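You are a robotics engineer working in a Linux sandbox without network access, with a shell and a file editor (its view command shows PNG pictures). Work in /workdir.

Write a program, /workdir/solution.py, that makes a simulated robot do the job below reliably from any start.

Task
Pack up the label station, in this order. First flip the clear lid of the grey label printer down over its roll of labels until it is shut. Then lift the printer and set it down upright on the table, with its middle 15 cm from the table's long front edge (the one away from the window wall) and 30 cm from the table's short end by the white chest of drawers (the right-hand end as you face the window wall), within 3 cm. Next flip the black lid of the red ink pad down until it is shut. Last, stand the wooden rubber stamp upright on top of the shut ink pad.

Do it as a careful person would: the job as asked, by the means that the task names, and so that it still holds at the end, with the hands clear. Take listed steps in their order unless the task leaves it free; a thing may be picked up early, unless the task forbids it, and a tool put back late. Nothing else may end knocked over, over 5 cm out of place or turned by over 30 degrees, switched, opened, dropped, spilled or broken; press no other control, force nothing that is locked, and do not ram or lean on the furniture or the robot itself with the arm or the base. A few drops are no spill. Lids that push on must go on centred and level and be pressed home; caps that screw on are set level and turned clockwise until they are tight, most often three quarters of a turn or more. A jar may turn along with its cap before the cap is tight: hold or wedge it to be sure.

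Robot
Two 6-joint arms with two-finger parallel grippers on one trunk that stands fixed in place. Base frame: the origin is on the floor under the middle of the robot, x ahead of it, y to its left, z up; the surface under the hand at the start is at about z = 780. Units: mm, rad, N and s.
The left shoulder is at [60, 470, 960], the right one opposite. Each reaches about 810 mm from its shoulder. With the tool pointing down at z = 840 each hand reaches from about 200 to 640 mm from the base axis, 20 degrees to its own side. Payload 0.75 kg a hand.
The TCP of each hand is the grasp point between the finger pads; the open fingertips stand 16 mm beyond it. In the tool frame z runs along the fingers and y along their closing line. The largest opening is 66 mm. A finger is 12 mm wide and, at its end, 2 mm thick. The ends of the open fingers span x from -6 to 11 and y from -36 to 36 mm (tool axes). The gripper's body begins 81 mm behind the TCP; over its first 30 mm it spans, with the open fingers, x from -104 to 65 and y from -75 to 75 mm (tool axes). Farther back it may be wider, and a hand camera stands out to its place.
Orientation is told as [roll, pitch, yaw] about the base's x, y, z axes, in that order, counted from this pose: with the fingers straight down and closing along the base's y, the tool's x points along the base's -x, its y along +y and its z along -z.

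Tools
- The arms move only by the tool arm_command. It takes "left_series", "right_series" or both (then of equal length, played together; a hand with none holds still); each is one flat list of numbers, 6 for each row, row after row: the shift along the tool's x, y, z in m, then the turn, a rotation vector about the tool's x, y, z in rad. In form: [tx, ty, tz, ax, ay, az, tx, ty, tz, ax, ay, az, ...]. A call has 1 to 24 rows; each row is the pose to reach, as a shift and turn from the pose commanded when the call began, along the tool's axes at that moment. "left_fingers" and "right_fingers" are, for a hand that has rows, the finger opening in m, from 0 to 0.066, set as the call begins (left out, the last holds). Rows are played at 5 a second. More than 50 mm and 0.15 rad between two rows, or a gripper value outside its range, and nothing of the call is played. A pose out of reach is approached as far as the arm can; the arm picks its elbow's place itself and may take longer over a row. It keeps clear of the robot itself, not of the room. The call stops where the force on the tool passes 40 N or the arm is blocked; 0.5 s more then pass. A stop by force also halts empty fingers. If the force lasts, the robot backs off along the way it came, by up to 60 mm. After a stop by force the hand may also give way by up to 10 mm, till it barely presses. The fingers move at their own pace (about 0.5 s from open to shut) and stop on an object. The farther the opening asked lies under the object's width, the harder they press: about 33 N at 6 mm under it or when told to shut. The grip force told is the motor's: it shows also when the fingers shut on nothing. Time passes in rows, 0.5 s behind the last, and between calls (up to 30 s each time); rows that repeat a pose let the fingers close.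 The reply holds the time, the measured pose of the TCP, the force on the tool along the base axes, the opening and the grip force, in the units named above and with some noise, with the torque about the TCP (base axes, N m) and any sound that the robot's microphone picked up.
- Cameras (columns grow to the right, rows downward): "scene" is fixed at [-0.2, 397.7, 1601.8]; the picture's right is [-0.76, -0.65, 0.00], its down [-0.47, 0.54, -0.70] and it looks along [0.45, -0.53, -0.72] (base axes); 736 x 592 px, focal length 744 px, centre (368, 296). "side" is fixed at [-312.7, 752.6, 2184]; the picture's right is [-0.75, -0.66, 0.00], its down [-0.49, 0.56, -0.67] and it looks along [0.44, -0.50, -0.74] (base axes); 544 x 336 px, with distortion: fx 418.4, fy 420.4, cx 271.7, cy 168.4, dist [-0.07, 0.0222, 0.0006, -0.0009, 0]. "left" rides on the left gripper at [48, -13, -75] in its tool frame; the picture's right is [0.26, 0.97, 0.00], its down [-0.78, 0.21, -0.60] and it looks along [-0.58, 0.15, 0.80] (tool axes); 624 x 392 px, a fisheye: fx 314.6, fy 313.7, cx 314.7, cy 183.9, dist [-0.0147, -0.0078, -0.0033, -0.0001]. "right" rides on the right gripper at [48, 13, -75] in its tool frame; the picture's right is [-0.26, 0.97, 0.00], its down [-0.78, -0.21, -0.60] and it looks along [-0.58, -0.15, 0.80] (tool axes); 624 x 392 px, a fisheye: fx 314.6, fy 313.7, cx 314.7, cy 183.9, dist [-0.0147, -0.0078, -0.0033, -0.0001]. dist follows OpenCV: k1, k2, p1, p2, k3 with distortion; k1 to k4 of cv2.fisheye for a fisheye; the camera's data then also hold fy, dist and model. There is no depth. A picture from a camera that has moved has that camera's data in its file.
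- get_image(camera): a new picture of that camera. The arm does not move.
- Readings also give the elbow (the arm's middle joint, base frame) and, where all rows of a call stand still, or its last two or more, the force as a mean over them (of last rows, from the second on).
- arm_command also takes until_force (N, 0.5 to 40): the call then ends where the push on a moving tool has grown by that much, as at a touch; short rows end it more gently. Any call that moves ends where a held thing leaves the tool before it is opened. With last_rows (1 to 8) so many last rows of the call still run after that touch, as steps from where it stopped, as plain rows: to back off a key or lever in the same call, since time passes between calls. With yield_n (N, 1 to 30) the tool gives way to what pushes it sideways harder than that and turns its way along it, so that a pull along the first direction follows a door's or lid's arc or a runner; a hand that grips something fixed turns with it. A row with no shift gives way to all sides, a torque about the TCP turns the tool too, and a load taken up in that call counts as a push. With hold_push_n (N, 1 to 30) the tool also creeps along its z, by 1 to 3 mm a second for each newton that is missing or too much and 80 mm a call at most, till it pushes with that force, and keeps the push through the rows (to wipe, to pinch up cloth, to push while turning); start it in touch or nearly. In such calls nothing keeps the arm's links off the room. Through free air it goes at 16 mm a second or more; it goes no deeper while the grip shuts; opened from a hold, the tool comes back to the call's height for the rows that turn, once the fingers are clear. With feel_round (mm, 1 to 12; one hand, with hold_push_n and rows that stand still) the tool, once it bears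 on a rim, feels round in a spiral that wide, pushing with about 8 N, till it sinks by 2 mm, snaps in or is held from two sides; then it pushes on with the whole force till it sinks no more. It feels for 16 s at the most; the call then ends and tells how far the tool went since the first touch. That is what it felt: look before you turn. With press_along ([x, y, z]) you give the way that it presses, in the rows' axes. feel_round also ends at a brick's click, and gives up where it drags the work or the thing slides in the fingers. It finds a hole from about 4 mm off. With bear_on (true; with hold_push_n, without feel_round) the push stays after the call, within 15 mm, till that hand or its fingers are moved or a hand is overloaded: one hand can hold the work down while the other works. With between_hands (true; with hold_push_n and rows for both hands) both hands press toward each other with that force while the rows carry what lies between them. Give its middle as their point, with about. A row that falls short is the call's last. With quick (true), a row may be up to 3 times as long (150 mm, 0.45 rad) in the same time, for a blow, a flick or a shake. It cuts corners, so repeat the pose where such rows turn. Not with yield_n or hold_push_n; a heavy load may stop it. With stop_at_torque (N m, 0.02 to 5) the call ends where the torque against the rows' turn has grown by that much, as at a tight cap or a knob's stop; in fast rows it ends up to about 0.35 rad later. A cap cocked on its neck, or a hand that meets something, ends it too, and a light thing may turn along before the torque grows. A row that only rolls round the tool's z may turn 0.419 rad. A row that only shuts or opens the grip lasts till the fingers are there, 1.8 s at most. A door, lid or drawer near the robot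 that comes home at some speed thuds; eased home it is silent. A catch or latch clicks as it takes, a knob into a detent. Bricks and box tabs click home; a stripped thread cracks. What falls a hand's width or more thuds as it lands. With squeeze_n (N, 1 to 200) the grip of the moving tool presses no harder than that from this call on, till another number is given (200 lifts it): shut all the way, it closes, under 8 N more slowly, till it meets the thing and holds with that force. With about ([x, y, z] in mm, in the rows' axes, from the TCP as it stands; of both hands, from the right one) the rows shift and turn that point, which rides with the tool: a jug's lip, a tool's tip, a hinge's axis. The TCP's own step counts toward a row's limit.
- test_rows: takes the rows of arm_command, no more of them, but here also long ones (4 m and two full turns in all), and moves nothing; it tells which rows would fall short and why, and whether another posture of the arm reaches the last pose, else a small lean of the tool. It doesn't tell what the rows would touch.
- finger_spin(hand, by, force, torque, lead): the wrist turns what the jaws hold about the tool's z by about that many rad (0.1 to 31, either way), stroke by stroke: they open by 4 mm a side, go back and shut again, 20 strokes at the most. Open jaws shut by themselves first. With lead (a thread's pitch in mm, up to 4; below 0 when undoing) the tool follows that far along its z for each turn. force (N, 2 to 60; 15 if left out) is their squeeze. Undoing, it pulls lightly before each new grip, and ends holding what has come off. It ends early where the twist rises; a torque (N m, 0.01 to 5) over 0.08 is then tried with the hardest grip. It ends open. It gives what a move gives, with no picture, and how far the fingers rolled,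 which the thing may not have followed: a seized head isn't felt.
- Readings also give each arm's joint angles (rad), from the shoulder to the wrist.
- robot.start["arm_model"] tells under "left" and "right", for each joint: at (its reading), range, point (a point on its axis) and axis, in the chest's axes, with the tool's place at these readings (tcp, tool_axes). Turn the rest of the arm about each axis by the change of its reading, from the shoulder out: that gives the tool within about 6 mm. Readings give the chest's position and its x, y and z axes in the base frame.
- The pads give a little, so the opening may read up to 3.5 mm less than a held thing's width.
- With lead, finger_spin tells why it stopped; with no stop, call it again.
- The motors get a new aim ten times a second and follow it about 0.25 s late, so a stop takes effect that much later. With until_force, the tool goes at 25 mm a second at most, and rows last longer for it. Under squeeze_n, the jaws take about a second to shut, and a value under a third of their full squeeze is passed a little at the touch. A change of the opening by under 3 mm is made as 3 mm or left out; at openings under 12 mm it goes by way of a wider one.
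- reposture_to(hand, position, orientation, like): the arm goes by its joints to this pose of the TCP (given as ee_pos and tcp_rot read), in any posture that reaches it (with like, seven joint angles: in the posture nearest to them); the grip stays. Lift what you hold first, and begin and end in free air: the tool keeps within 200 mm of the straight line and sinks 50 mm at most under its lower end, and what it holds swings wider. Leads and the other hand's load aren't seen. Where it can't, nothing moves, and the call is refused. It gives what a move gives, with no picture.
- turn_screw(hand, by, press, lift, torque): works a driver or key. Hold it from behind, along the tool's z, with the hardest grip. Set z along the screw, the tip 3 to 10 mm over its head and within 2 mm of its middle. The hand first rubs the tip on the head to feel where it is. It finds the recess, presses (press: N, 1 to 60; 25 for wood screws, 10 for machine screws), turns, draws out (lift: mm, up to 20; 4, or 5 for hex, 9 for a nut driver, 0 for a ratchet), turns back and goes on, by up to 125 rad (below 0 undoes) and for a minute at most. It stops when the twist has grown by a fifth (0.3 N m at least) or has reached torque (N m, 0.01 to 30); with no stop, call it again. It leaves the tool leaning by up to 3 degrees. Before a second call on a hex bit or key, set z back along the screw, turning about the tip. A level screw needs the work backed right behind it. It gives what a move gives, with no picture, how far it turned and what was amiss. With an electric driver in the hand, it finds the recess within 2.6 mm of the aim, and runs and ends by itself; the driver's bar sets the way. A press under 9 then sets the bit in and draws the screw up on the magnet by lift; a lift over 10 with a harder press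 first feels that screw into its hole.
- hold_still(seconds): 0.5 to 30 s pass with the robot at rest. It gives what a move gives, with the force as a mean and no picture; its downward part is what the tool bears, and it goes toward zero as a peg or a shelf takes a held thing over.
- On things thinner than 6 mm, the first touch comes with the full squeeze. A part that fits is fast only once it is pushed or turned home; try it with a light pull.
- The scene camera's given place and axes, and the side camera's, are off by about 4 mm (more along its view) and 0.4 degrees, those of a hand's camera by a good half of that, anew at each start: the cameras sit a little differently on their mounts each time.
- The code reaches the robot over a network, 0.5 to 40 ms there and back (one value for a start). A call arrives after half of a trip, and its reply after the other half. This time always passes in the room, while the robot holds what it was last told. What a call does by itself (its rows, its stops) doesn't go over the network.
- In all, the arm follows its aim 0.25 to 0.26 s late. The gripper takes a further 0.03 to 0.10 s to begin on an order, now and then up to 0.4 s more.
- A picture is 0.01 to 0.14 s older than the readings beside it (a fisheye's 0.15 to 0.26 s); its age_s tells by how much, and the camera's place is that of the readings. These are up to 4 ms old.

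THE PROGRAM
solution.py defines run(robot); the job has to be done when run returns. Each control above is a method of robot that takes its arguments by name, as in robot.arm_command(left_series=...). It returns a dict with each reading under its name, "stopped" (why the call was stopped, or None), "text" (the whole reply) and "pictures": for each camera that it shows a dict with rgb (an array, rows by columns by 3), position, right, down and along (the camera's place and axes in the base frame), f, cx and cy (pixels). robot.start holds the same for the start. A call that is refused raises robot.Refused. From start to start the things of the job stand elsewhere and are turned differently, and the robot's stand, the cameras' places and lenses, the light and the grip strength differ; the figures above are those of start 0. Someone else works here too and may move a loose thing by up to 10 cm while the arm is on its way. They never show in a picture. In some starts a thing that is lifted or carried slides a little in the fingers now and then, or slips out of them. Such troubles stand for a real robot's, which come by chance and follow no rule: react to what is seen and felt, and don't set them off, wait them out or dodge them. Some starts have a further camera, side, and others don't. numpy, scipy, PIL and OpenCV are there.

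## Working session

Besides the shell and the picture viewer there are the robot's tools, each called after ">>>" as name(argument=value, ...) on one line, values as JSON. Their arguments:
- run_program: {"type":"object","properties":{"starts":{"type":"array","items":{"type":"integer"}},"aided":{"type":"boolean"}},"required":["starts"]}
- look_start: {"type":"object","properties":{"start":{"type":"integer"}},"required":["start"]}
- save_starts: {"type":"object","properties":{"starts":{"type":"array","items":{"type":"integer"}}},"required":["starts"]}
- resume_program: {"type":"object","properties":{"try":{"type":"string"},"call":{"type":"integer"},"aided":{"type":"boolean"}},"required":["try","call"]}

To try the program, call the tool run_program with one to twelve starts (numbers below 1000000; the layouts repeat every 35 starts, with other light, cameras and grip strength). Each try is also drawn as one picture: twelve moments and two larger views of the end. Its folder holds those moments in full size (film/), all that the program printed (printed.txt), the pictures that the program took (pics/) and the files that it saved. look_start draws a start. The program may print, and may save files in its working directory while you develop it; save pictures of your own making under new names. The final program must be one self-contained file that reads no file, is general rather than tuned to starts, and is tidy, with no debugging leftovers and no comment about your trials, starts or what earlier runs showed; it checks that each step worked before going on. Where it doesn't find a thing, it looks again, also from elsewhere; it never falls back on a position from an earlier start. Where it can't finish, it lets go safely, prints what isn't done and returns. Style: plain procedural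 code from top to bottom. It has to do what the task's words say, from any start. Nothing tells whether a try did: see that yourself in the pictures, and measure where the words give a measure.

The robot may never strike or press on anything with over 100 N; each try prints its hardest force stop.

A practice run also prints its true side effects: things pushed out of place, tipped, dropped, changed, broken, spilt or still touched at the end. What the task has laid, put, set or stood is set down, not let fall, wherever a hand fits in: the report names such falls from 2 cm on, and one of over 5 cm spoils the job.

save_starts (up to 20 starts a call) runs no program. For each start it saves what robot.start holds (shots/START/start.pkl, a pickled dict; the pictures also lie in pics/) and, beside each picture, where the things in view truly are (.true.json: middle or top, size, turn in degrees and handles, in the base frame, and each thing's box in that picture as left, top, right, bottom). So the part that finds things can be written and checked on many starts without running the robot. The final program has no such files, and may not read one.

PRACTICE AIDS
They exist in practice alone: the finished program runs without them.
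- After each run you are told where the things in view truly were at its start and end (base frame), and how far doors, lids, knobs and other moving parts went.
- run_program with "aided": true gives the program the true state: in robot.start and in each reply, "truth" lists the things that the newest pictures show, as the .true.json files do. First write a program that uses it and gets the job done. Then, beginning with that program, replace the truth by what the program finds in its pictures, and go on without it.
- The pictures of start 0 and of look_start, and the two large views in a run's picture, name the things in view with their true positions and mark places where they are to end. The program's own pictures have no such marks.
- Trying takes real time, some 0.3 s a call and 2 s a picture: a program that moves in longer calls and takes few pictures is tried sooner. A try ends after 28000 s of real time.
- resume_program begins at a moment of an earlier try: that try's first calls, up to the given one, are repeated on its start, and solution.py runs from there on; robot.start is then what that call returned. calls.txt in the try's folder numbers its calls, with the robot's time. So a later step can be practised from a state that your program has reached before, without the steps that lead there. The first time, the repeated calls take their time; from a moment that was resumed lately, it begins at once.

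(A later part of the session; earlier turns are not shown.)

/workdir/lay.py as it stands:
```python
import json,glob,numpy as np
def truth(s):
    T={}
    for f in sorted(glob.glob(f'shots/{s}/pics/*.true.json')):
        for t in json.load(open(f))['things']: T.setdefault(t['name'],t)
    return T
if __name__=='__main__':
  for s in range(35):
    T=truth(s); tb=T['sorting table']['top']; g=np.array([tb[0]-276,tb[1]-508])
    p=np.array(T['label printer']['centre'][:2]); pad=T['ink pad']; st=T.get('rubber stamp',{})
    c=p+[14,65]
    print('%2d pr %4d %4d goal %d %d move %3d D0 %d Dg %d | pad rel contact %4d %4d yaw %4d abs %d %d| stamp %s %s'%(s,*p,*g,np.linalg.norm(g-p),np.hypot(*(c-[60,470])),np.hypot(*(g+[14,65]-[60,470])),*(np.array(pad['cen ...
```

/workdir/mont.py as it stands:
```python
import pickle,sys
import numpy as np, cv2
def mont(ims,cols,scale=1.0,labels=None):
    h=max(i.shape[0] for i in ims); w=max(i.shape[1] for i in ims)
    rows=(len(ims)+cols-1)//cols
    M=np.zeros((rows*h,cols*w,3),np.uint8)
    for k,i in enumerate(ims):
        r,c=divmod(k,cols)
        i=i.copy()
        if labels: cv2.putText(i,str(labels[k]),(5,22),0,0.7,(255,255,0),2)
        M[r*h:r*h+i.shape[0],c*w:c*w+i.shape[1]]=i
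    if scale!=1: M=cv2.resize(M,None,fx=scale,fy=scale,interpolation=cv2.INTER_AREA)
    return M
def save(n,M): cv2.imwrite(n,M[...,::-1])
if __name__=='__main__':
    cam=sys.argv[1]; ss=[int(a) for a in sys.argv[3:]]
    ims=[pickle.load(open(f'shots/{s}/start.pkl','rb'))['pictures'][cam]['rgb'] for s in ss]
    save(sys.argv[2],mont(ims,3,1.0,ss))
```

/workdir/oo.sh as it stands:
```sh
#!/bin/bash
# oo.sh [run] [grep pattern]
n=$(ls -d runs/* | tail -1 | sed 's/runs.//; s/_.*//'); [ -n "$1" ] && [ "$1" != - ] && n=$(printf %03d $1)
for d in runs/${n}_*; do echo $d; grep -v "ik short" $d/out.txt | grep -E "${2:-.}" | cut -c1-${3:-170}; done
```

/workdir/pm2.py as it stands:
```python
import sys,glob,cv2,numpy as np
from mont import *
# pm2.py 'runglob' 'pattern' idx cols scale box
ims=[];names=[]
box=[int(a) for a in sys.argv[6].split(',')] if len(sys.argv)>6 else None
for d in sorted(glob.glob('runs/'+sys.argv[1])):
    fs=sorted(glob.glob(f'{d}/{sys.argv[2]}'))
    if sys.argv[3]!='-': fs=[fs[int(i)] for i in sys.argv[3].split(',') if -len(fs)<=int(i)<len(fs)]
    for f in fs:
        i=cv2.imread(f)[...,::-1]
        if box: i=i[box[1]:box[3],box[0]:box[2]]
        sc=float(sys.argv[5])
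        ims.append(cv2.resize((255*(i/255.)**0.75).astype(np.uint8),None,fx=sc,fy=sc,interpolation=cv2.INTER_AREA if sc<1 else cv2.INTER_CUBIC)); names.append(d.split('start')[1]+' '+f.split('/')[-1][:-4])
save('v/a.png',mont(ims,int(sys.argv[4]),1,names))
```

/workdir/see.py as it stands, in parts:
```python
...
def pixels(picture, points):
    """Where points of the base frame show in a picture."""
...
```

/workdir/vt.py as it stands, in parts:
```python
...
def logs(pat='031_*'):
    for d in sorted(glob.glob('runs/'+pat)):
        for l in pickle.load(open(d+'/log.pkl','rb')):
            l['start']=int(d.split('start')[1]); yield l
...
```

```bash
cd /workdir; ./oo.sh - 'pad' 200
```

```text
runs/035_start41
wait 18.9  328 -718 1060  329  480 1039 pad [497.0, 79.0, 787.0] 149.0 100.3 pr [444.0, -71.0, 820.0] 105.0
wait 34.5  328 -718 1060  329  480 1039 pad [497.0, 79.0, 787.0] 149.0 100.3 pr [444.0, -71.0, 820.0] 105.0
v1 40.0  389  -73  954  329  480 1038 pad [497.0, 79.0, 787.0] 149.0 100.3 pr [444.0, -71.0, 820.0] 105.0
v2 43.6  384 -128  945  329  480 1038 pad [497.0, 79.0, 787.0] 149.0 100.3 pr [444.0, -71.0, 820.0] 105.0
behind 46.9  634 -108  916  329  480 1038 pad [497.0, 79.0, 787.0] 149.0 100.3 pr [446.0, -69.0, 819.0] 104.4
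arc 47.9  610  -99  928  329  480 1038 pad [497.0, 79.0, 787.0] 149.0 100.3 pr [447.0, -67.0, 820.0] 88.3
arc 48.9  587  -99  935  329  480 1038 pad [497.0, 79.0, 787.0] 149.0 100.3 pr [447.0, -67.0, 820.0] 73.6
arc 49.9  563  -99  941  329  480 1038 pad [497.0, 79.0, 787.0] 149.0 100.3 pr [447.0, -67.0, 820.0] 61.2
arc 50.9  539  -99  941  329  480 1038 pad [497.0, 79.0, 787.0] 149.0 100.3 pr [447.0, -67.0, 820.0] 51.8
arc 51.9  516 -101  934  329  480 1038 pad [497.0, 79.0, 787.0] 149.0 100.3 pr [447.0, -67.0, 820.0] 39.7
arc 52.9  497 -101  919  329  480 1038 pad [497.0, 79.0, 787.0] 149.0 100.3 pr [447.0, -67.0, 820.0] 25.2
arc 53.9  481 -103  902  329  480 1038 pad [494.0, 91.0, 787.0] 150.0 115.3 pr [447.0, -67.0, 820.0] 10.2
arc 55.0  466  -84  893  329  480 1038 pad [493.0, 97.0, 787.0] 151.0 120.5 pr [447.0, -67.0, 820.0] 5.0
press 56.0  466  -82  889  329  480 1038 pad [493.0, 99.0, 787.0] 152.0 122.5 pr [447.0, -67.0, 820.0] 2.8
press 56.8  466  -82  884  329  480 1038 pad [493.0, 102.0, 787.0] 153.0 124.7 pr [447.0, -67.0, 820.0] -0.0
up 57.9  465  -85  911  329  480 1038 pad [493.0, 102.0, 787.0] 153.0 124.7 pr [447.0, -67.0, 820.0] -0.0
v3 60.9  396  -68  928  329  480 1038 pad [493.0, 102.0, 787.0] 153.0 124.7 pr [447.0, -67.0, 820.0] -0.0
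```

```bash
cd /workdir; grep -ril "dragg\|slid \|slide" runs/*/printed.txt runs/*/calls.txt 2>/dev/null | head; ls -la runs/035_start41; cat runs/035_start41/printed.txt | head -5; python3 pm2.py '034_start16' 'pics/*right.png' 3,4,5 3 0.8
```

```text
total 1128
drwxr-xr-x  4 agent agent    4096 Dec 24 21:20 .
drwxr-xr-x 49 agent agent    4096 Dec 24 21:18 ..
-rw-r--r--  1 agent agent     804 Jan  1  1970 calls.txt
drwxr-xr-x  2 agent agent    4096 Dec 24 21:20 film
-rw-r--r--  1 agent agent 1097497 Jan  1  1970 film.png
-rw-r--r--  1 agent agent    2358 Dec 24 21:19 out.txt
drwxr-xr-x  2 agent agent    4096 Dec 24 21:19 pics
-rw-r--r--  1 agent agent       0 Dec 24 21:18 printed.txt
-rw-r--r--  1 agent agent   32443 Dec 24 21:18 solution.py
```

View /workdir/v/a.png

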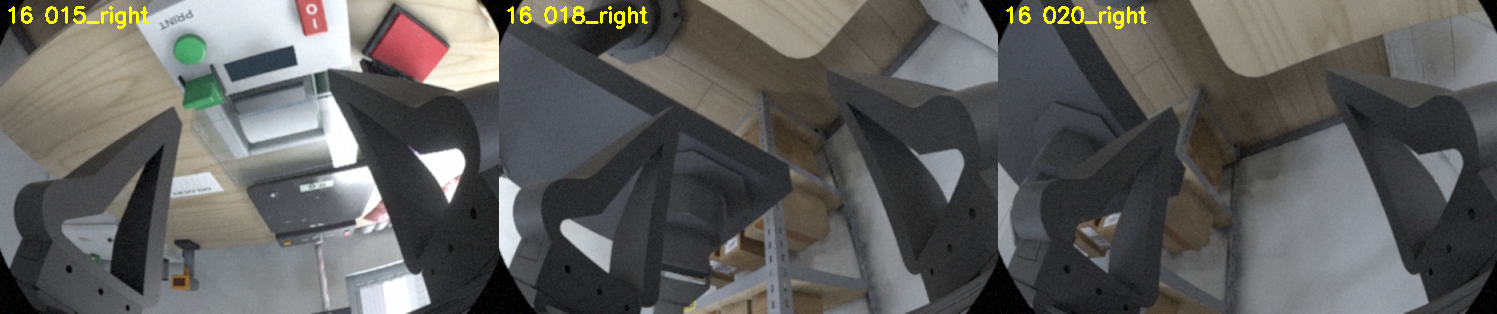

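```bash
cd /workdir; python3 - <<'E'
exec(open('vt.py').read())
l=[l for l in logs('031_start12') if l['tag']=='corner'][0]; p=l['pic']; tip,R=l['tool']
im=(255*(p['rgb']/255.)**0.5).astype(np.uint8); k=3
im=cv2.resize(im[60:260,60:560],None,fx=k,fy=k,interpolation=cv2.INTER_CUBIC)
for sgn in (-1,1):
  for d in (0,5,10,15,20,30):
    for x,c in ((6+0.3*d,(0,255,255)),(-6,(255,0,0))):
        w=(pixels(p,np.array([tip+R@[x,sgn*y,-d] for y in (33,36,39,42,45,48)]))-[60,60]+.5)*k
        for a in w: cv2.circle(im,tuple(a.astype(int)),2,c,-1)
save('v/a.png',im)
E
```

```text
(no output)
```

View /workdir/v/a.png

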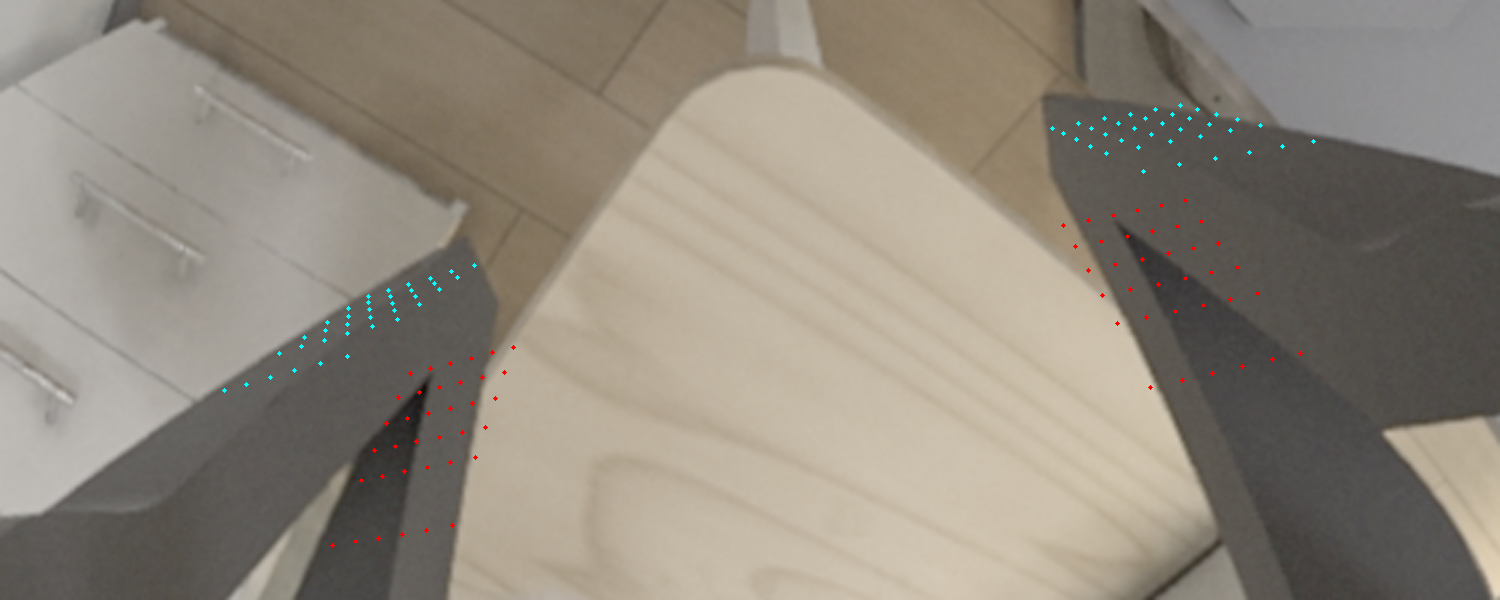

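```bash
cd /workdir && ls && cat mk2.sh && cat arm.py
```

```text
an.py
an2.py
an3.py
arm.py
cal1.py
cal2.py
cal3.py
carry.py
crop.py
ctl.py
dbg.py
dev.py
e1.py
e10.py
e11.py
e12.py
e13.py
e2.py
e3.py
e4.py
e5.py
e6.py
e7.py
e8.py
e9.py
ev1.py
ev2.py
kin.py
lay.py
lid.py
look.py
mk.sh
mk2.sh
mont.py
o.sh
old
oo.sh
pics
plot.py
pm.py
pm2.py
runs
see.py
shots
solution.py
start0
t1.py
t10.py
t2.py
t3.py
t4.py
t5.py
t6.py
t7.py
t8.py
t9.py
tab.py
v
vt.py
#!/bin/bash
python3 - "$@" <<'P'
import pickle,sys
m=pickle.load(open('/workdir/shots/0/start.pkl','rb'))['arm_model']
s='MODEL=%r\n'%pickle.dumps(m)+open('/workdir/dbg.py').read()+open('/workdir/arm.py').read()
for f in sys.argv[1:]: s+=open(f).read()
open('/workdir/solution.py','w').write(s)
P
import numpy as np
import cv2
from scipy.spatial.transform import Rotation

HANDS = ('left', 'right')
TABLE_Z = 780.0
UP = np.array([0.0, 0.0, 1.0])
LEVEL = np.array([1.0, 1.0, 0.0])
STATE = {}


class Unfinished(Exception):
    """A step cannot be completed."""


# ---------------------------------------------------------------- geometry
# A pose or frame is a pair (point, axes) in the base frame; a hand's point is between its fingertips.

def turn(vector):
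    return Rotation.from_rotvec(vector).as_matrix()


def turn_between(a, b):
    return Rotation.from_matrix(b @ a.T).as_rotvec()


def yaw_turn(degrees):
    return turn([0, 0, np.radians(degrees)])


def azimuth(v):
    return np.degrees(np.arctan2(v[1], v[0]))


def unit(v):
    return v / np.linalg.norm(v)


def apart(a, b):
    """The level distance between two points."""
    return np.linalg.norm((a - b)[:2])


def at(frame, *point):
    return frame[0] + frame[1] @ np.array(point, float)


def at_height(point, height):
    return np.array([point[0], point[1], TABLE_Z + height])


def aim(az, pitch):
    """Tool axes with the fingers toward az, pitched down by so many degrees, and closing level."""
    ahead, y, _ = yaw_turn(az).T
    z = ahead * np.cos(np.radians(pitch)) - UP * np.sin(np.radians(pitch))
    return np.c_[np.cross(y, z), y, z]


def between(a, b, step, swing=0.13):
    """Poses from a (left out) to b, at most step mm and swing rad apart."""
    w = turn_between(a[1], b[1])
    n = max(1, int(np.ceil(max(np.linalg.norm(b[0] - a[0]) / step, np.linalg.norm(w) / swing))))
    return [(a[0] + (b[0] - a[0]) * k / n, turn(w * k / n) @ a[1]) for k in range(1, n + 1)]


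# ---------------------------------------------------------------- arm kinematics

JOINTS = [0, 1, 3, 4, 5, 6]
TOOL_DOWN = np.diag([-1.0, 1.0, -1.0])
TIP = 16.0
WRIST = 216.0
STIFFNESS = np.array([150.0, 140.0, 240.0, 75.0, 80.0, 60.0])
ZERO_DOUBT = np.radians([1.4, 0.5, 0.5, 2.5, 2.5, 3.5])


def forward(hand, q):
    """Fingertip point, tool axes, Jacobian at the fingertips and a point on each joint's axis."""
    m = STATE['model'][hand]
    R, t = np.eye(3), STATE['chest']
    points, axes = [], []
    for i, angle in zip(JOINTS, q):
        a, p = unit(np.array(m['axis'][i])), np.array(m['point'][i])
        points.append(R @ p + t)
        axes.append(R @ a)
        step = turn(a * (angle - m['at'][i]))
        t = t + R @ (p - step @ p)
        R = R @ step
    u, _, vt = np.linalg.svd(R @ np.array(m['tool_axes']).T)
    tool = u @ vt
    tip = R @ np.array(m['tcp']) + t + TIP * tool[:, 2]
    points, axes = np.array(points), np.array(axes)
    return tip, tool, np.vstack([np.cross(axes, tip - points).T / 1000, axes.T]), points


def inverse(hand, tip, tool, q):
    """The joint angles near q that come closest to a pose."""
    low, high = np.array(STATE['model'][hand]['range'])[JOINTS].T
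    weight = np.array([1, 1, 1, 0.3, 0.3, 0.3])
    for _ in range(80):
        p, R, J, _ = forward(hand, q)
        miss = np.r_[(tip - p) / 1000, turn_between(R, tool)] * weight
        if np.abs(miss).max() < 2e-5:
            break
        J = J * weight[:, None]
        d = np.linalg.solve(J.T @ J + 1e-5 * np.eye(6), J.T @ miss)
        q = np.clip(q + d * min(1, 0.2 / np.abs(d).max()), low, high)
    return q


def shoulder(hand):
    return np.array(STATE['model'][hand]['point'][1]) + STATE['chest']


def stretch(hand, tip, tool):
    """Distance from the shoulder to the wrist."""
    return np.linalg.norm(tip - WRIST * tool[:, 2] - shoulder(hand))


def outward(hand, point):
    return azimuth(point - shoulder(hand))


def steepest(hand, tip, az, most=88, least=35, limit=540):
    """The steepest pitch toward az that reaches a point without stretching the arm too far."""
    return next((p for p in range(most, least, -1) if stretch(hand, tip, aim(az, p)) < limit), least)


# ---------------------------------------------------------------- moving the soft arms

def note(reply):
    """Keep the readings and the sounds of a reply."""
    if 'time' in reply:
        STATE['reading'] = reply
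    STATE['heard'] += ' '.join(line for line in reply.get('text', '').split('\n') if line.startswith('heard'))
    dev_reply(reply)  # DEV
    return reply


def read_joints(hand):
    return np.array(STATE['reading'][hand + '_joint angles'])[JOINTS]


def read_pose(hand):
    r = STATE['reading']
    tool = Rotation.from_euler('xyz', r[hand + '_tcp_rot']).as_matrix() @ TOOL_DOWN
    return np.array(r[hand + '_ee_pos']) + TIP * tool[:, 2], tool


def joints(hand):
    """The joint angles, corrected for what the hand's camera has shown of their zeros."""
    return read_joints(hand) + STATE[hand]['zero']


def measured(hand):
    return forward(hand, joints(hand))[:2]


def planned(hand):
    return forward(hand, STATE[hand]['q'])[:2]


def shortfall(hand):
    return planned(hand)[0] - measured(hand)[0]


def opening(hand):
    return STATE['reading'][hand + '_grip_width']


def restart_plan(hand):
    STATE[hand].update(command=read_pose(hand), q=joints(hand), way=np.zeros(6), load=np.zeros(3), trim=np.zeros(6))


def play(hand, rows, fingers):
    """Send commanded fingertip poses; returns why they were stopped, if they were."""
    for first in range(0, len(rows), 24):
        p, R = STATE[hand]['command']
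        tcp = p - TIP * R[:, 2]
        call = {hand + '_series': [float(v) for t, T in rows[first:first + 24] for v in np.r_[
            R.T @ (t - TIP * T[:, 2] - tcp) / 1000, Rotation.from_matrix(R.T @ T).as_rotvec()]]}
        if fingers is not None:
            call[hand + '_fingers'] = fingers / 1000
        reply = note(STATE['robot'].arm_command(**call))
        if reply['stopped'] or 'out of reach' in reply['text']:
            restart_plan(hand)
            return reply['stopped'] or 'out of reach'
        STATE[hand]['command'] = rows[first:first + 24][-1]
    return None


def command_for(hand, q, way):
    """The pose to command so that the joints come to rest at q despite sag, load and friction."""
    arm = STATE[hand]
    _, tool, J, points = forward(hand, q)
    lever = apart(points[4] + 100 * tool[:, 2], points[0])
    sag = np.array([0, 5.8e-5 * lever - 0.005, 0.0058, 0, 0, 0]) + J[:3].T @ arm['load'] / STIFFNESS
    friction = np.array([0.001, 3.7e-5 * lever, 0.0072, 0.002, 0.003, 0.003])
    return forward(hand, q - arm['zero'] - sag + friction * way - arm['trim'])[:2]


def by_turns(hand, before, q, way):
    """Commands that drive shoulder and elbow one after the other, the rising one first.
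    Near full stretch their friction together would read as a force that stops the arm."""
    rising, sinking = (1, 2) if way[1] < 0 else (2, 1)
    stages = np.linspace(before, q, 2 + int(abs(q[1] - before[1]) / 0.014))
    rise, sink = way.copy(), way.copy()
    rise[sinking], sink[rising] = -0.4, 0.4
    commands = []
    for a, b in zip(stages, stages[1:]):
        commands += [command_for(hand, np.where(np.arange(6) == sinking, a, b), rise)] * 2
        commands += [command_for(hand, b, sink)] * 2
    return commands


def move(hand, poses, step=40, push=0.0, fingers=None, hold=0):
    """Take the fingertips through poses, at step mm a row. push is the upward force expected on the hand."""
    arm = STATE[hand]
    line = [planned(hand)]
    for pose in poses:
        line += between(line[-1], pose, step)
    rows = [arm['command']]
    for pose, load in zip(line[1:], np.linspace(arm['load'], push * UP, len(line))[1:]):
        before, q = arm['q'], inverse(hand, *pose, arm['q'])
        way = np.clip(arm['way'] + (q - before) / 0.001, -1, 1)
        arm.update(q=q, way=way, load=load)
        strained = way[1] * way[2] < -0.5 and stretch(hand, *pose) > 568 + 4.5 * min(push, 0)
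        for command in by_turns(hand, before, q, way) if strained else [command_for(hand, q, way)]:
            rows += between(rows[-1], command, 45, 0.145)
    return play(hand, rows[1:] + rows[-1:] * hold, fingers)


def settle(hand, pose, step=20, push=0.0, fingers=None, within=1.5):
    """Move to a pose and take out what the soft joints leave of the way."""
    stopped = move(hand, [pose], step, push, fingers, hold=1)
    for _ in range(3):
        if stopped or np.linalg.norm(shortfall(hand)) < within:
            break
        _, tool, J, _ = forward(hand, joints(hand))
        J = J * np.array([1, 1, 1, 0.15, 0.15, 0.15])[:, None]
        miss = np.r_[shortfall(hand) / 1000, 0.15 * turn_between(tool, planned(hand)[1])]
        STATE[hand]['trim'] -= 0.8 * np.linalg.solve(J.T @ J + 1e-4 * np.eye(6), J.T @ miss)
        stopped = move(hand, [pose], push=push, hold=1)
    return stopped


def set_fingers(hand, width):
    move(hand, [planned(hand)], push=STATE[hand]['load'][2], fingers=width, hold=4)


def travel(hand, tip, tool, clear=140, fingers=None):
    """Go up, across at least `clear` mm above the table and down to a pose, and come to rest there."""
    STATE[hand]['trim'] = np.zeros(6)
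    for _ in range(3):
        here, held = planned(hand)
        top = max(clear, here[2] - TABLE_Z) if apart(here, tip) > 40 else 0
        path = [(at_height(p, max(p[2] - TABLE_Z, min(top, clear))), R) for p, R in ((here, held), (tip, tool))]
        if not move(hand, path + [(tip, tool)], fingers=fingers, hold=2):
            return
    raise Unfinished(f'the {hand} arm is stopped on its way')


def begin(robot):
    STATE.update(robot=robot, reading=robot.start, heard='')
    STATE.update(model=robot.start.get('arm_model') or pickle.loads(MODEL), chest=np.array([0, 0, 960.0]))  # DEV
    dev_reply(robot.start)  # DEV
    for hand in HANDS:
        STATE[hand] = dict(zero=np.zeros(6), doubt=np.diag(ZERO_DOUBT ** 2))
        restart_plan(hand)
```

```bash
cd /workdir && cat see.py && cat look.py && cat dbg.py
```

```text
# ---------------------------------------------------------------- seeing

PATCH = 160


def box(x, y, z):
    return np.array([[a, b, c] for a in x for b in y for c in z], float)


def rings(middle, *radii_and_heights):
    return np.array([[middle[0] + r * np.cos(a), middle[1] + r * np.sin(a), z]
                     for r, z in radii_and_heights for a in np.arange(16) * np.pi / 8])


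def pad_model(lid_angle):
    lid = (box((-54, 54), (-35.5, 37), (9.5, 15.5)) - PAD_HINGE) @ turn([-np.radians(lid_angle), 0, 0]).T + PAD_HINGE
    parts = [('black', box((-54, 54), (-34, 34), (1, 8))), ('red', box((-50, 50), (-31, 31), (11,))), ('black', lid)]
    if lid_angle == 0:
        return dict(parts=parts[::2], mark=('black', (0, 0, 15), 30), reach=105, lean=2.5,
                    around=[('not black', box((-72, 72), (-52, 52), (0, 15)))])
    return dict(parts=parts, mark=('red', (0, 0, 11), 20), reach=125, lean=1.5, around=[])


# A model lists convex coloured parts in the thing's own frame, whose origin is on the table;
# its mark is the colour, place and size of the spot by which it is first picked out.
PAD_HINGE = np.array([0.0, 37.0, 8.0])
PRINTER = dict(mark=('green', (-48, -40, 80), 8), reach=85, lean=1.5, around=[], parts=[
    ('navy', box((-25.5, -10), (-24, 23.5), (76,))),
    ('green', rings((-48, -40), (10.5, 76), (10.5, 80.5))),
    ('red', box((-58.5, -36.5), (33.5, 46.5), (76, 83.5))),
    ('green', box((-20, -0.5), (-56, -35.5), (76, 86))),
    ('green', box((-22, -17), (-56, -35.5), (76, 100)))])
STAMP = dict(mark=('orange', (0, 0, 35), 12), reach=75, lean=2.5,
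             around=[('not orange', rings((0, 0), (42, 0), (42, 18), (24, 80)))], parts=[
    ('orange', box((-31, 31), (-14, 14), (4, 15))),
    ('orange', rings((0, 0), (8, 15), (6.5, 37.5))),
    ('orange', rings((0, 0), (6.5, 37.5), (14, 55), (15.5, 62), (13.5, 70), (6, 76), (1, 78)))])


def pixels(picture, points):
    """Where points of the base frame show in a picture."""
    d = (points - picture['position']) @ np.array([picture['right'], picture['down'], picture['along']]).T
    flat = d[..., :2] / np.maximum(d[..., 2:], 1e-3)
    r = np.linalg.norm(flat, axis=-1, keepdims=True) + 1e-9
    k = picture.get('dist')
    if picture.get('model') == 'fisheye':
        a = np.arctan(r)
        flat = flat * a / r * np.polyval(np.r_[k[::-1], 1], a * a)
    elif k is not None:
        flat = flat * np.polyval([k[4], k[1], k[0], 1], np.minimum(r * r, 2))
    return flat * [picture['f'], picture.get('fy', picture['f'])] + [picture['cx'], picture['cy']]


def sample(layer, where):
    where = np.clip(where, -10, 2000).astype(np.float32)
    return cv2.remap(layer, where[..., 0], where[..., 1], cv2.INTER_LINEAR)


def plane(xs, ys, z):
    return np.stack(np.broadcast_arrays(xs[:, None], ys[None, :], z), axis=-1)


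def unhidden(picture, camera):
    """Ones where the picture is not covered by the robot's own arms or fingers."""
    mask = np.ones(picture['rgb'].shape[:2], np.float32)
    if camera in HANDS:
        mask[:] = np.hypot(*(np.indices(mask.shape) - np.array([picture['cy'], picture['cx']])[:, None, None])) < 315
        for outline in FINGER_OUTLINES:
            outline = np.array(outline)
            cv2.fillPoly(mask, [outline if camera == 'right' else outline * [-1, 1] + [629, 0]], 0)
    return mask


FINGER_OUTLINES = ([(218, 130), (236, 165), (206, 392), (0, 392), (0, 235), (90, 215)],
                   [(402, 84), (500, 98), (624, 132), (624, 392), (505, 392), (404, 125)])


def ramp(value, middle, width):
    return np.clip((value - middle) / width, -1, 1)


def read_colours(picture, camera):
    """Adds maps from -1 to 1 of how much each pixel has each colour, judged against the wood near it."""
    R, G, B = np.log(cv2.GaussianBlur(picture['rgb'].astype(np.float32), (0, 0), 0.7) + 6).transpose(2, 0, 1)
    tone = np.stack([R - G, R - B, (R + G + B) / 3], axis=-1)
    free = unhidden(picture, camera)
    table = pixels(picture, plane(np.arange(300, 620, 4.), np.arange(-520, 520, 4.), TABLE_Z))
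    spots = sample(tone, table)[sample(free, table) > 0.99]
    spots = spots[(np.abs(spots[:, 0] - 0.05) < 0.2) & (np.abs(spots[:, 1] - 0.25) < 0.4) & (spots[:, 2] > 3.5)]
    if len(spots) < 50:
        return None
    usual = near = np.median(spots[spots[:, 1] >= np.percentile(spots[:, 1], 30)], axis=0)
    wide = lambda layer: cv2.blur(cv2.blur(layer, (61, 61)), (61, 61))
    for _ in range(2):
        redder, warmer, lighter = (tone - near).transpose(2, 0, 1)
        black = np.clip(-warmer / 0.28, -0.5, 1) - lighter / 0.8 - 1.1
        wood = (free * (black < -0.2) * (np.abs(redder) < 0.11) * (np.abs(warmer + 0.05) < 0.23)).astype(np.float32)
        near = (wide(tone * wood[..., None]) + 0.02 * usual) / (wide(wood)[..., None] + 0.02)
    redder, warmer, lighter = (tone - near).transpose(2, 0, 1)
    black = np.clip(-warmer / 0.28, -0.5, 1) - lighter / 0.8 - 1.1
    red = ramp(redder, 0.5, 0.15)
    colours = {
        'red': red,
        'green': ramp(G - np.maximum(R, B), 0.15, 0.1),
        'orange': np.minimum.reduce([ramp(redder + warmer, 0.27, 0.12), ramp(warmer - redder, 0, 0.06), -red]),
        'black': np.minimum.reduce([ramp(black, 0, 0.3), ramp(warmer - redder, -0.48, 0.08), -red]),
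        'navy': np.minimum.reduce([ramp(black, 0.4, 0.4), -ramp(redder, 0.1, 0.1), -ramp(G - B, 0.15, 0.1)]),
        'wood': 2 * wood - 1}
    colours['not black'] = -colours['black']
    colours['not orange'] = -colours['orange']
    return dict(picture, camera=camera, free=free, tone=tone,
                colours={c: (m * free).astype(np.float32) for c, m in colours.items()})


def close_up(picture, middle, reach):
    """The colour maps around a point, resampled as a plain pinhole camera would show them."""
    along = middle - picture['position']
    right = unit(np.cross(picture['down'], along))
    axes = np.array([right, unit(np.cross(along, right)), unit(along)])
    f = PATCH / 2 * np.linalg.norm(along) / reach
    grid = (np.arange(PATCH) - PATCH / 2) / f
    where = pixels(picture, picture['position'] + plane(grid, grid, 1.0).swapaxes(0, 1) @ axes)
    layers = np.stack([np.zeros((PATCH, PATCH))] + [sample(m, where) for m in picture['colours'].values()], axis=-1)
    return dict(position=picture['position'], axes=axes, f=f, layers=layers.astype(np.float32).ravel(), where=where,
                labels={c: k for k, c in enumerate(picture['colours'], 1)}, first=np.arange(PATCH ** 2) * layers.shape[-1])


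def draw(patch, parts, frame):
    labels = np.zeros((PATCH, PATCH), np.uint8)
    to_camera, origin = patch['axes'] @ frame[1], patch['axes'] @ (frame[0] - patch['position'])
    for colour, corners in parts:
        d = corners @ to_camera.T + origin
        flat = (d[:, :2] / np.maximum(d[:, 2:], 10) * patch['f'] + PATCH / 2) * 16
        cv2.fillConvexPoly(labels, cv2.convexHull(flat.astype(np.int32)), patch['labels'][colour], shift=4)
    return labels.ravel()


def match(patch, parts, frame):
    return float(patch['layers'][patch['first'] + draw(patch, parts, frame)].sum())


def climb(score, start, steps, rounds=14, seed=0):
    """Search around start for the highest score, with a cloud of trials that shrinks onto the best."""
    rng = np.random.default_rng(seed)
    mean, spread = np.array(start, float), np.diag(np.array(steps, float) ** 2)
    for _ in range(rounds):
        trials = rng.multivariate_normal(mean, spread, 8 * len(mean) + 6)
        best = trials[np.argsort([-score(t) for t in trials])[:len(mean) + 2]]
        spread = 0.55 * spread + 0.45 * (best - mean).T @ (best - mean) / len(best) * 0.8
        mean = best.mean(axis=0)
    return mean, score(mean)


def frame_of(place):
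    return np.array([place[0], place[1], TABLE_Z]), yaw_turn(place[2])


def middle_of(model):
    return np.mean([corners.mean(axis=0) for _, corners in model['parts']], axis=0)


def candidates(picture, model, near):
    """The points of the work area that look most like the model's mark."""
    colour, point, size = model['mark']
    spots = plane(np.arange(170, 680, 3.0), np.arange(-480, 560, 3.0), TABLE_Z + point[2])
    seen = np.maximum(sample(picture['colours'][colour], pixels(picture, spots)), 0)
    spot = cv2.GaussianBlur(seen, (0, 0), size / 3) - cv2.GaussianBlur(seen, (0, 0), size * 0.6)
    peaks = (spot == cv2.dilate(spot, np.ones((7, 7)))) & (spot > 0.02)
    if near is not None:
        peaks &= np.linalg.norm((spots - near[0] - near[1] @ point)[..., :2], axis=-1) < 140
    return spots[peaks][np.argsort(-spot[peaks])[:5]]


def quality(patch, model, frame):
    """Mean agreement of a model's colours with the picture; hidden parts count as none."""
    parts = model['around'] + model['parts']
    labels = draw(patch, parts, frame)
    values = patch['layers'][patch['first'] + labels]
    shares = [(values[labels == k].sum(), (labels == k).sum()) for k in {patch['labels'][c] for c, _ in parts}]
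    weights = np.sqrt([n for _, n in shares])
    return float(sum(v / max(n, 1) * w for (v, n), w in zip(shares, weights)) / max(weights.sum(), 1))


def find(picture, model, near=None):
    """The best place (x, y, yaw) for a model on the table, and how well it fits there."""
    parts, mark = model['parts'], np.array(model['mark'][1], float)
    trials = []
    for spot in candidates(picture, model, near):
        patch = close_up(picture, spot, model['reach'] + 50)
        size = 0.8 * model['mark'][2]
        for yaw in range(-180, 180, 15):
            around = [np.r_[(spot - yaw_turn(yaw) @ (mark + [0, shift, 0]))[:2], yaw] for shift in (-size, 0, size)]
            trials.append(max(((quality(patch, model, frame_of(p)), p, patch) for p in around), key=lambda t: t[0]))
    found = []
    for _, place, patch in sorted(trials, key=lambda t: -t[0])[:5]:
        place, _ = climb(lambda p: match(patch, parts, frame_of(p)), place, (6, 6, 6), 9)
        found.append((quality(patch, model, frame_of(place)), place))
    fit, place = max(found, key=lambda t: t[0], default=(-1, None))
    return place, fit


def refine(picture, model, place):
    """The model's frame as this camera sees it. A hand's camera is not quite where it is read,
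    so for it the frame may also lean and stand off the table."""
    parts = model['parts']
    middle = middle_of(model)
    origin, axes = frame_of(place)
    centre = origin + axes @ middle
    ray = (centre - picture['position']) / (centre - picture['position'])[2]
    patch = close_up(picture, centre, model['reach'])
    free = 6 if picture['camera'] in HANDS else 3

    def frame(v):
        v = np.r_[v, 0, 0, 0]
        R = turn(np.radians([v[4], v[5], 0])) @ yaw_turn(place[2] + v[2])
        return centre + [v[0], v[1], 0] + v[3] * ray - R @ middle, R
    doubt = np.array([np.inf, np.inf, np.inf, 12, 3.5, 3.5])[:free]
    v, _ = climb(lambda v: match(patch, parts, frame(v)) - 5 * np.sum((v / doubt) ** 2),
                 np.zeros(free), (2, 2, 2, 6, 2.5, 2.5)[:free], 4 * free)
    return frame(v), quality(patch, model, frame(v))


# ---------------------------------------------------------------- finding the things

PARKED = {'left': (np.array([330.0, 480.0, 1040.0]), aim(0, 82)),
          'right': (np.array([330.0, -440.0, 1040.0]), aim(0, 82))}


def park(hand):
    travel(hand, *PARKED[hand], clear=230, fingers=66)


def take_picture(camera):
    picture = dict(note(STATE['robot'].get_image(camera=camera))['pictures'][camera])
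    if camera in HANDS:
        (read_tip, read_tool), (tip, tool) = forward(camera, read_joints(camera))[:2], measured(camera)
        R = tool @ read_tool.T
        picture.update({k: R @ picture[k] for k in ('right', 'down', 'along')},
                       position=tip + R @ (picture['position'] - read_tip))
    return read_colours(picture, camera)


def learn_zeros(hand, picture, model, frame, yaw):
    """Things stand flat on the table, so any lean or height that a hand's camera sees in them is
    an error in the zeros of its joints. Corrects the zeros and returns the frame as it then is."""
    arm, middle = STATE[hand], middle_of(model)
    tip, _, J, _ = forward(hand, joints(hand))
    centre = at(frame, *middle)
    shifts = lambda point: 1000 * J[:3] + np.cross(J[3:].T, point - tip).T
    H = np.vstack([J[3:], shifts(centre)[2]])
    error = np.r_[turn_between(frame[1], yaw_turn(azimuth(frame[1][:, 0]) if yaw is None else yaw)),
                  TABLE_Z + middle[2] - centre[2]]
    noise = np.r_[np.radians([model['lean'], model['lean'], 90 if yaw is None else 1.5]), 3.5]
    doubt = arm['doubt'] + np.diag(0.1 * ZERO_DOUBT) ** 2
    gain = doubt @ H.T @ np.linalg.inv(H @ doubt @ H.T + np.diag(noise ** 2))
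    change = gain @ error
    arm.update(zero=arm['zero'] + change, q=arm['q'] + change, doubt=doubt - gain @ H @ doubt)
    centre, camera = (p + shifts(p) @ change for p in (centre, picture['position']))
    centre = camera + (centre - camera) * (TABLE_Z + middle[2] - camera[2]) / (centre - camera)[2]
    axes = yaw_turn(azimuth(turn(J[3:] @ change) @ frame[1][:, 0]))
    return centre - axes @ middle, axes


def sight(camera, model, near=None, yaw=None):
    """The frame of a thing in a new picture, or None if it isn't clearly there."""
    picture = take_picture(camera)
    place, fit = find(picture, model, near) if picture else (None, -1)
    if fit < 0.15:
        dprint('  sight', camera, dev_name(model), 'none %.2f' % fit)  # DEV
        if picture: dev_log('none', picture)  # DEV
        return None
    frame, fit = refine(picture, model, place)
    dev_sight(camera, picture, model, frame, fit)  # DEV
    if fit < (0.4 if camera in HANDS else 0.25):
        return None
    return learn_zeros(camera, picture, model, frame, yaw) if camera in HANDS else frame
import pickle, builtins
import numpy as np
np.set_printoptions(precision=1,suppress=True,linewidth=200)
def dprint(*a,**k):
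    with open('out.txt','a') as f: builtins.print(*a,file=f,**k)
def fmt(v,w=4,p=0): return ' '.join('%*.*f'%(w,p,x) for x in v)
def dev_reply(r):
    for t in r.get('truth',[]): STATE.setdefault('T',{})[t['name']]=t
    if 'time' not in r or r is STATE['robot'].start: return
    extra=[l for l in r.get('text','').split('\n') if not l.startswith(('left_','right_','time','chest','left joints','right joints','truth','stops so far'))]
    if extra: dprint('  >>',[l[:110] for l in extra])
def snap(c='scene'):
    return note(STATE['robot'].get_image(camera=c))
def truth(n): return STATE['T'][n]
def lag(hand):
    q = read_joints(hand)
    return q - inverse(hand, *STATE[hand]['command'], q)
def pose_text():
    T={t['name']:t for t in snap().get('truth',[])}
    t=truth('label printer'); c=np.array(t['centre'])
    y=[T[n]['axis'] for n in ('printer lid','printer power switch') if n in T]
    x=-np.array(T['printer lid latch']['axis']) if 'printer lid latch' in T else None
    o=' P %s yaw %d tilt %d'%(fmt(c),t['yaw']+90,t['tilt'])
    if y and x is not None:
        y=np.array(y[0]); R=np.c_[x,y,np.cross(x,y)]
        o+=' FL,FR,RL,RR '+fmt([(c+R@[a,b,-40])[2]-780 for a,b in((-81,65),(-81,-65),(109,65),(109,-65))],3)
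    return o
LOG=[]
def dev_log(tag,picture):
    LOG.append(dict(tag=tag,hand=picture['camera'],pic={k:v for k,v in picture.items() if k not in('colours','tone','free')},truth=dict(STATE.get('T',{})),width={h:opening(h) for h in HANDS},zero={h:STATE[h]['zero'].copy() for h in HANDS},q={h:read_joints(h) for h in HANDS}))
def dev_save():
    pickle.dump(LOG,open('log.pkl','wb'))
def dev_name(model):
    return {'green':'label printer','orange':'rubber stamp'}.get(model['mark'][0],'ink pad')
def dev_sight(camera,picture,model,frame,fit):
    n=dev_name(model); t=STATE.get('T',{}).get(n)
    dev_log(n+' '+model['mark'][0],picture)
    o='  t%3.0f %-5s %-7s q%.2f at %s yaw %4.0f lean %.1f'%(STATE['reading']['time'],camera,n.split()[1],fit,fmt(frame[0]),azimuth(frame[1][:,0]),np.degrees(np.arccos(min(1,frame[1][2,2]))))
    if t: o+=' | true %s yaw %d tilt %d'%(fmt(t['centre'][:2]),t['yaw']+90*(n=='label printer'),t['tilt'])
    if camera in HANDS: o+=' zero '+fmt(np.degrees(STATE[camera]['zero']),4,1)
    dprint(o)
def r1(tag,h='right',frame=None,pic=False):
    tip=measured(h)[0]
    if frame is not None: tip=frame[1].T@(tip-frame[0])
    r=STATE['reading']
    dprint('%-6s t%3.0f tip %s d%3.0f e%s F%s lag%s w%.1f g%.0f'%(tag,r['time'],fmt(tip),stretch(h,*measured(h)),fmt(-shortfall(h),3),fmt(r[h+'_ft_force'],3),fmt(1000*lag(h)[:3],3),r[h+'_grip_width'],r[h+'_gripper_force']),pose_text() if pic and 'T' in STATE else '')
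```

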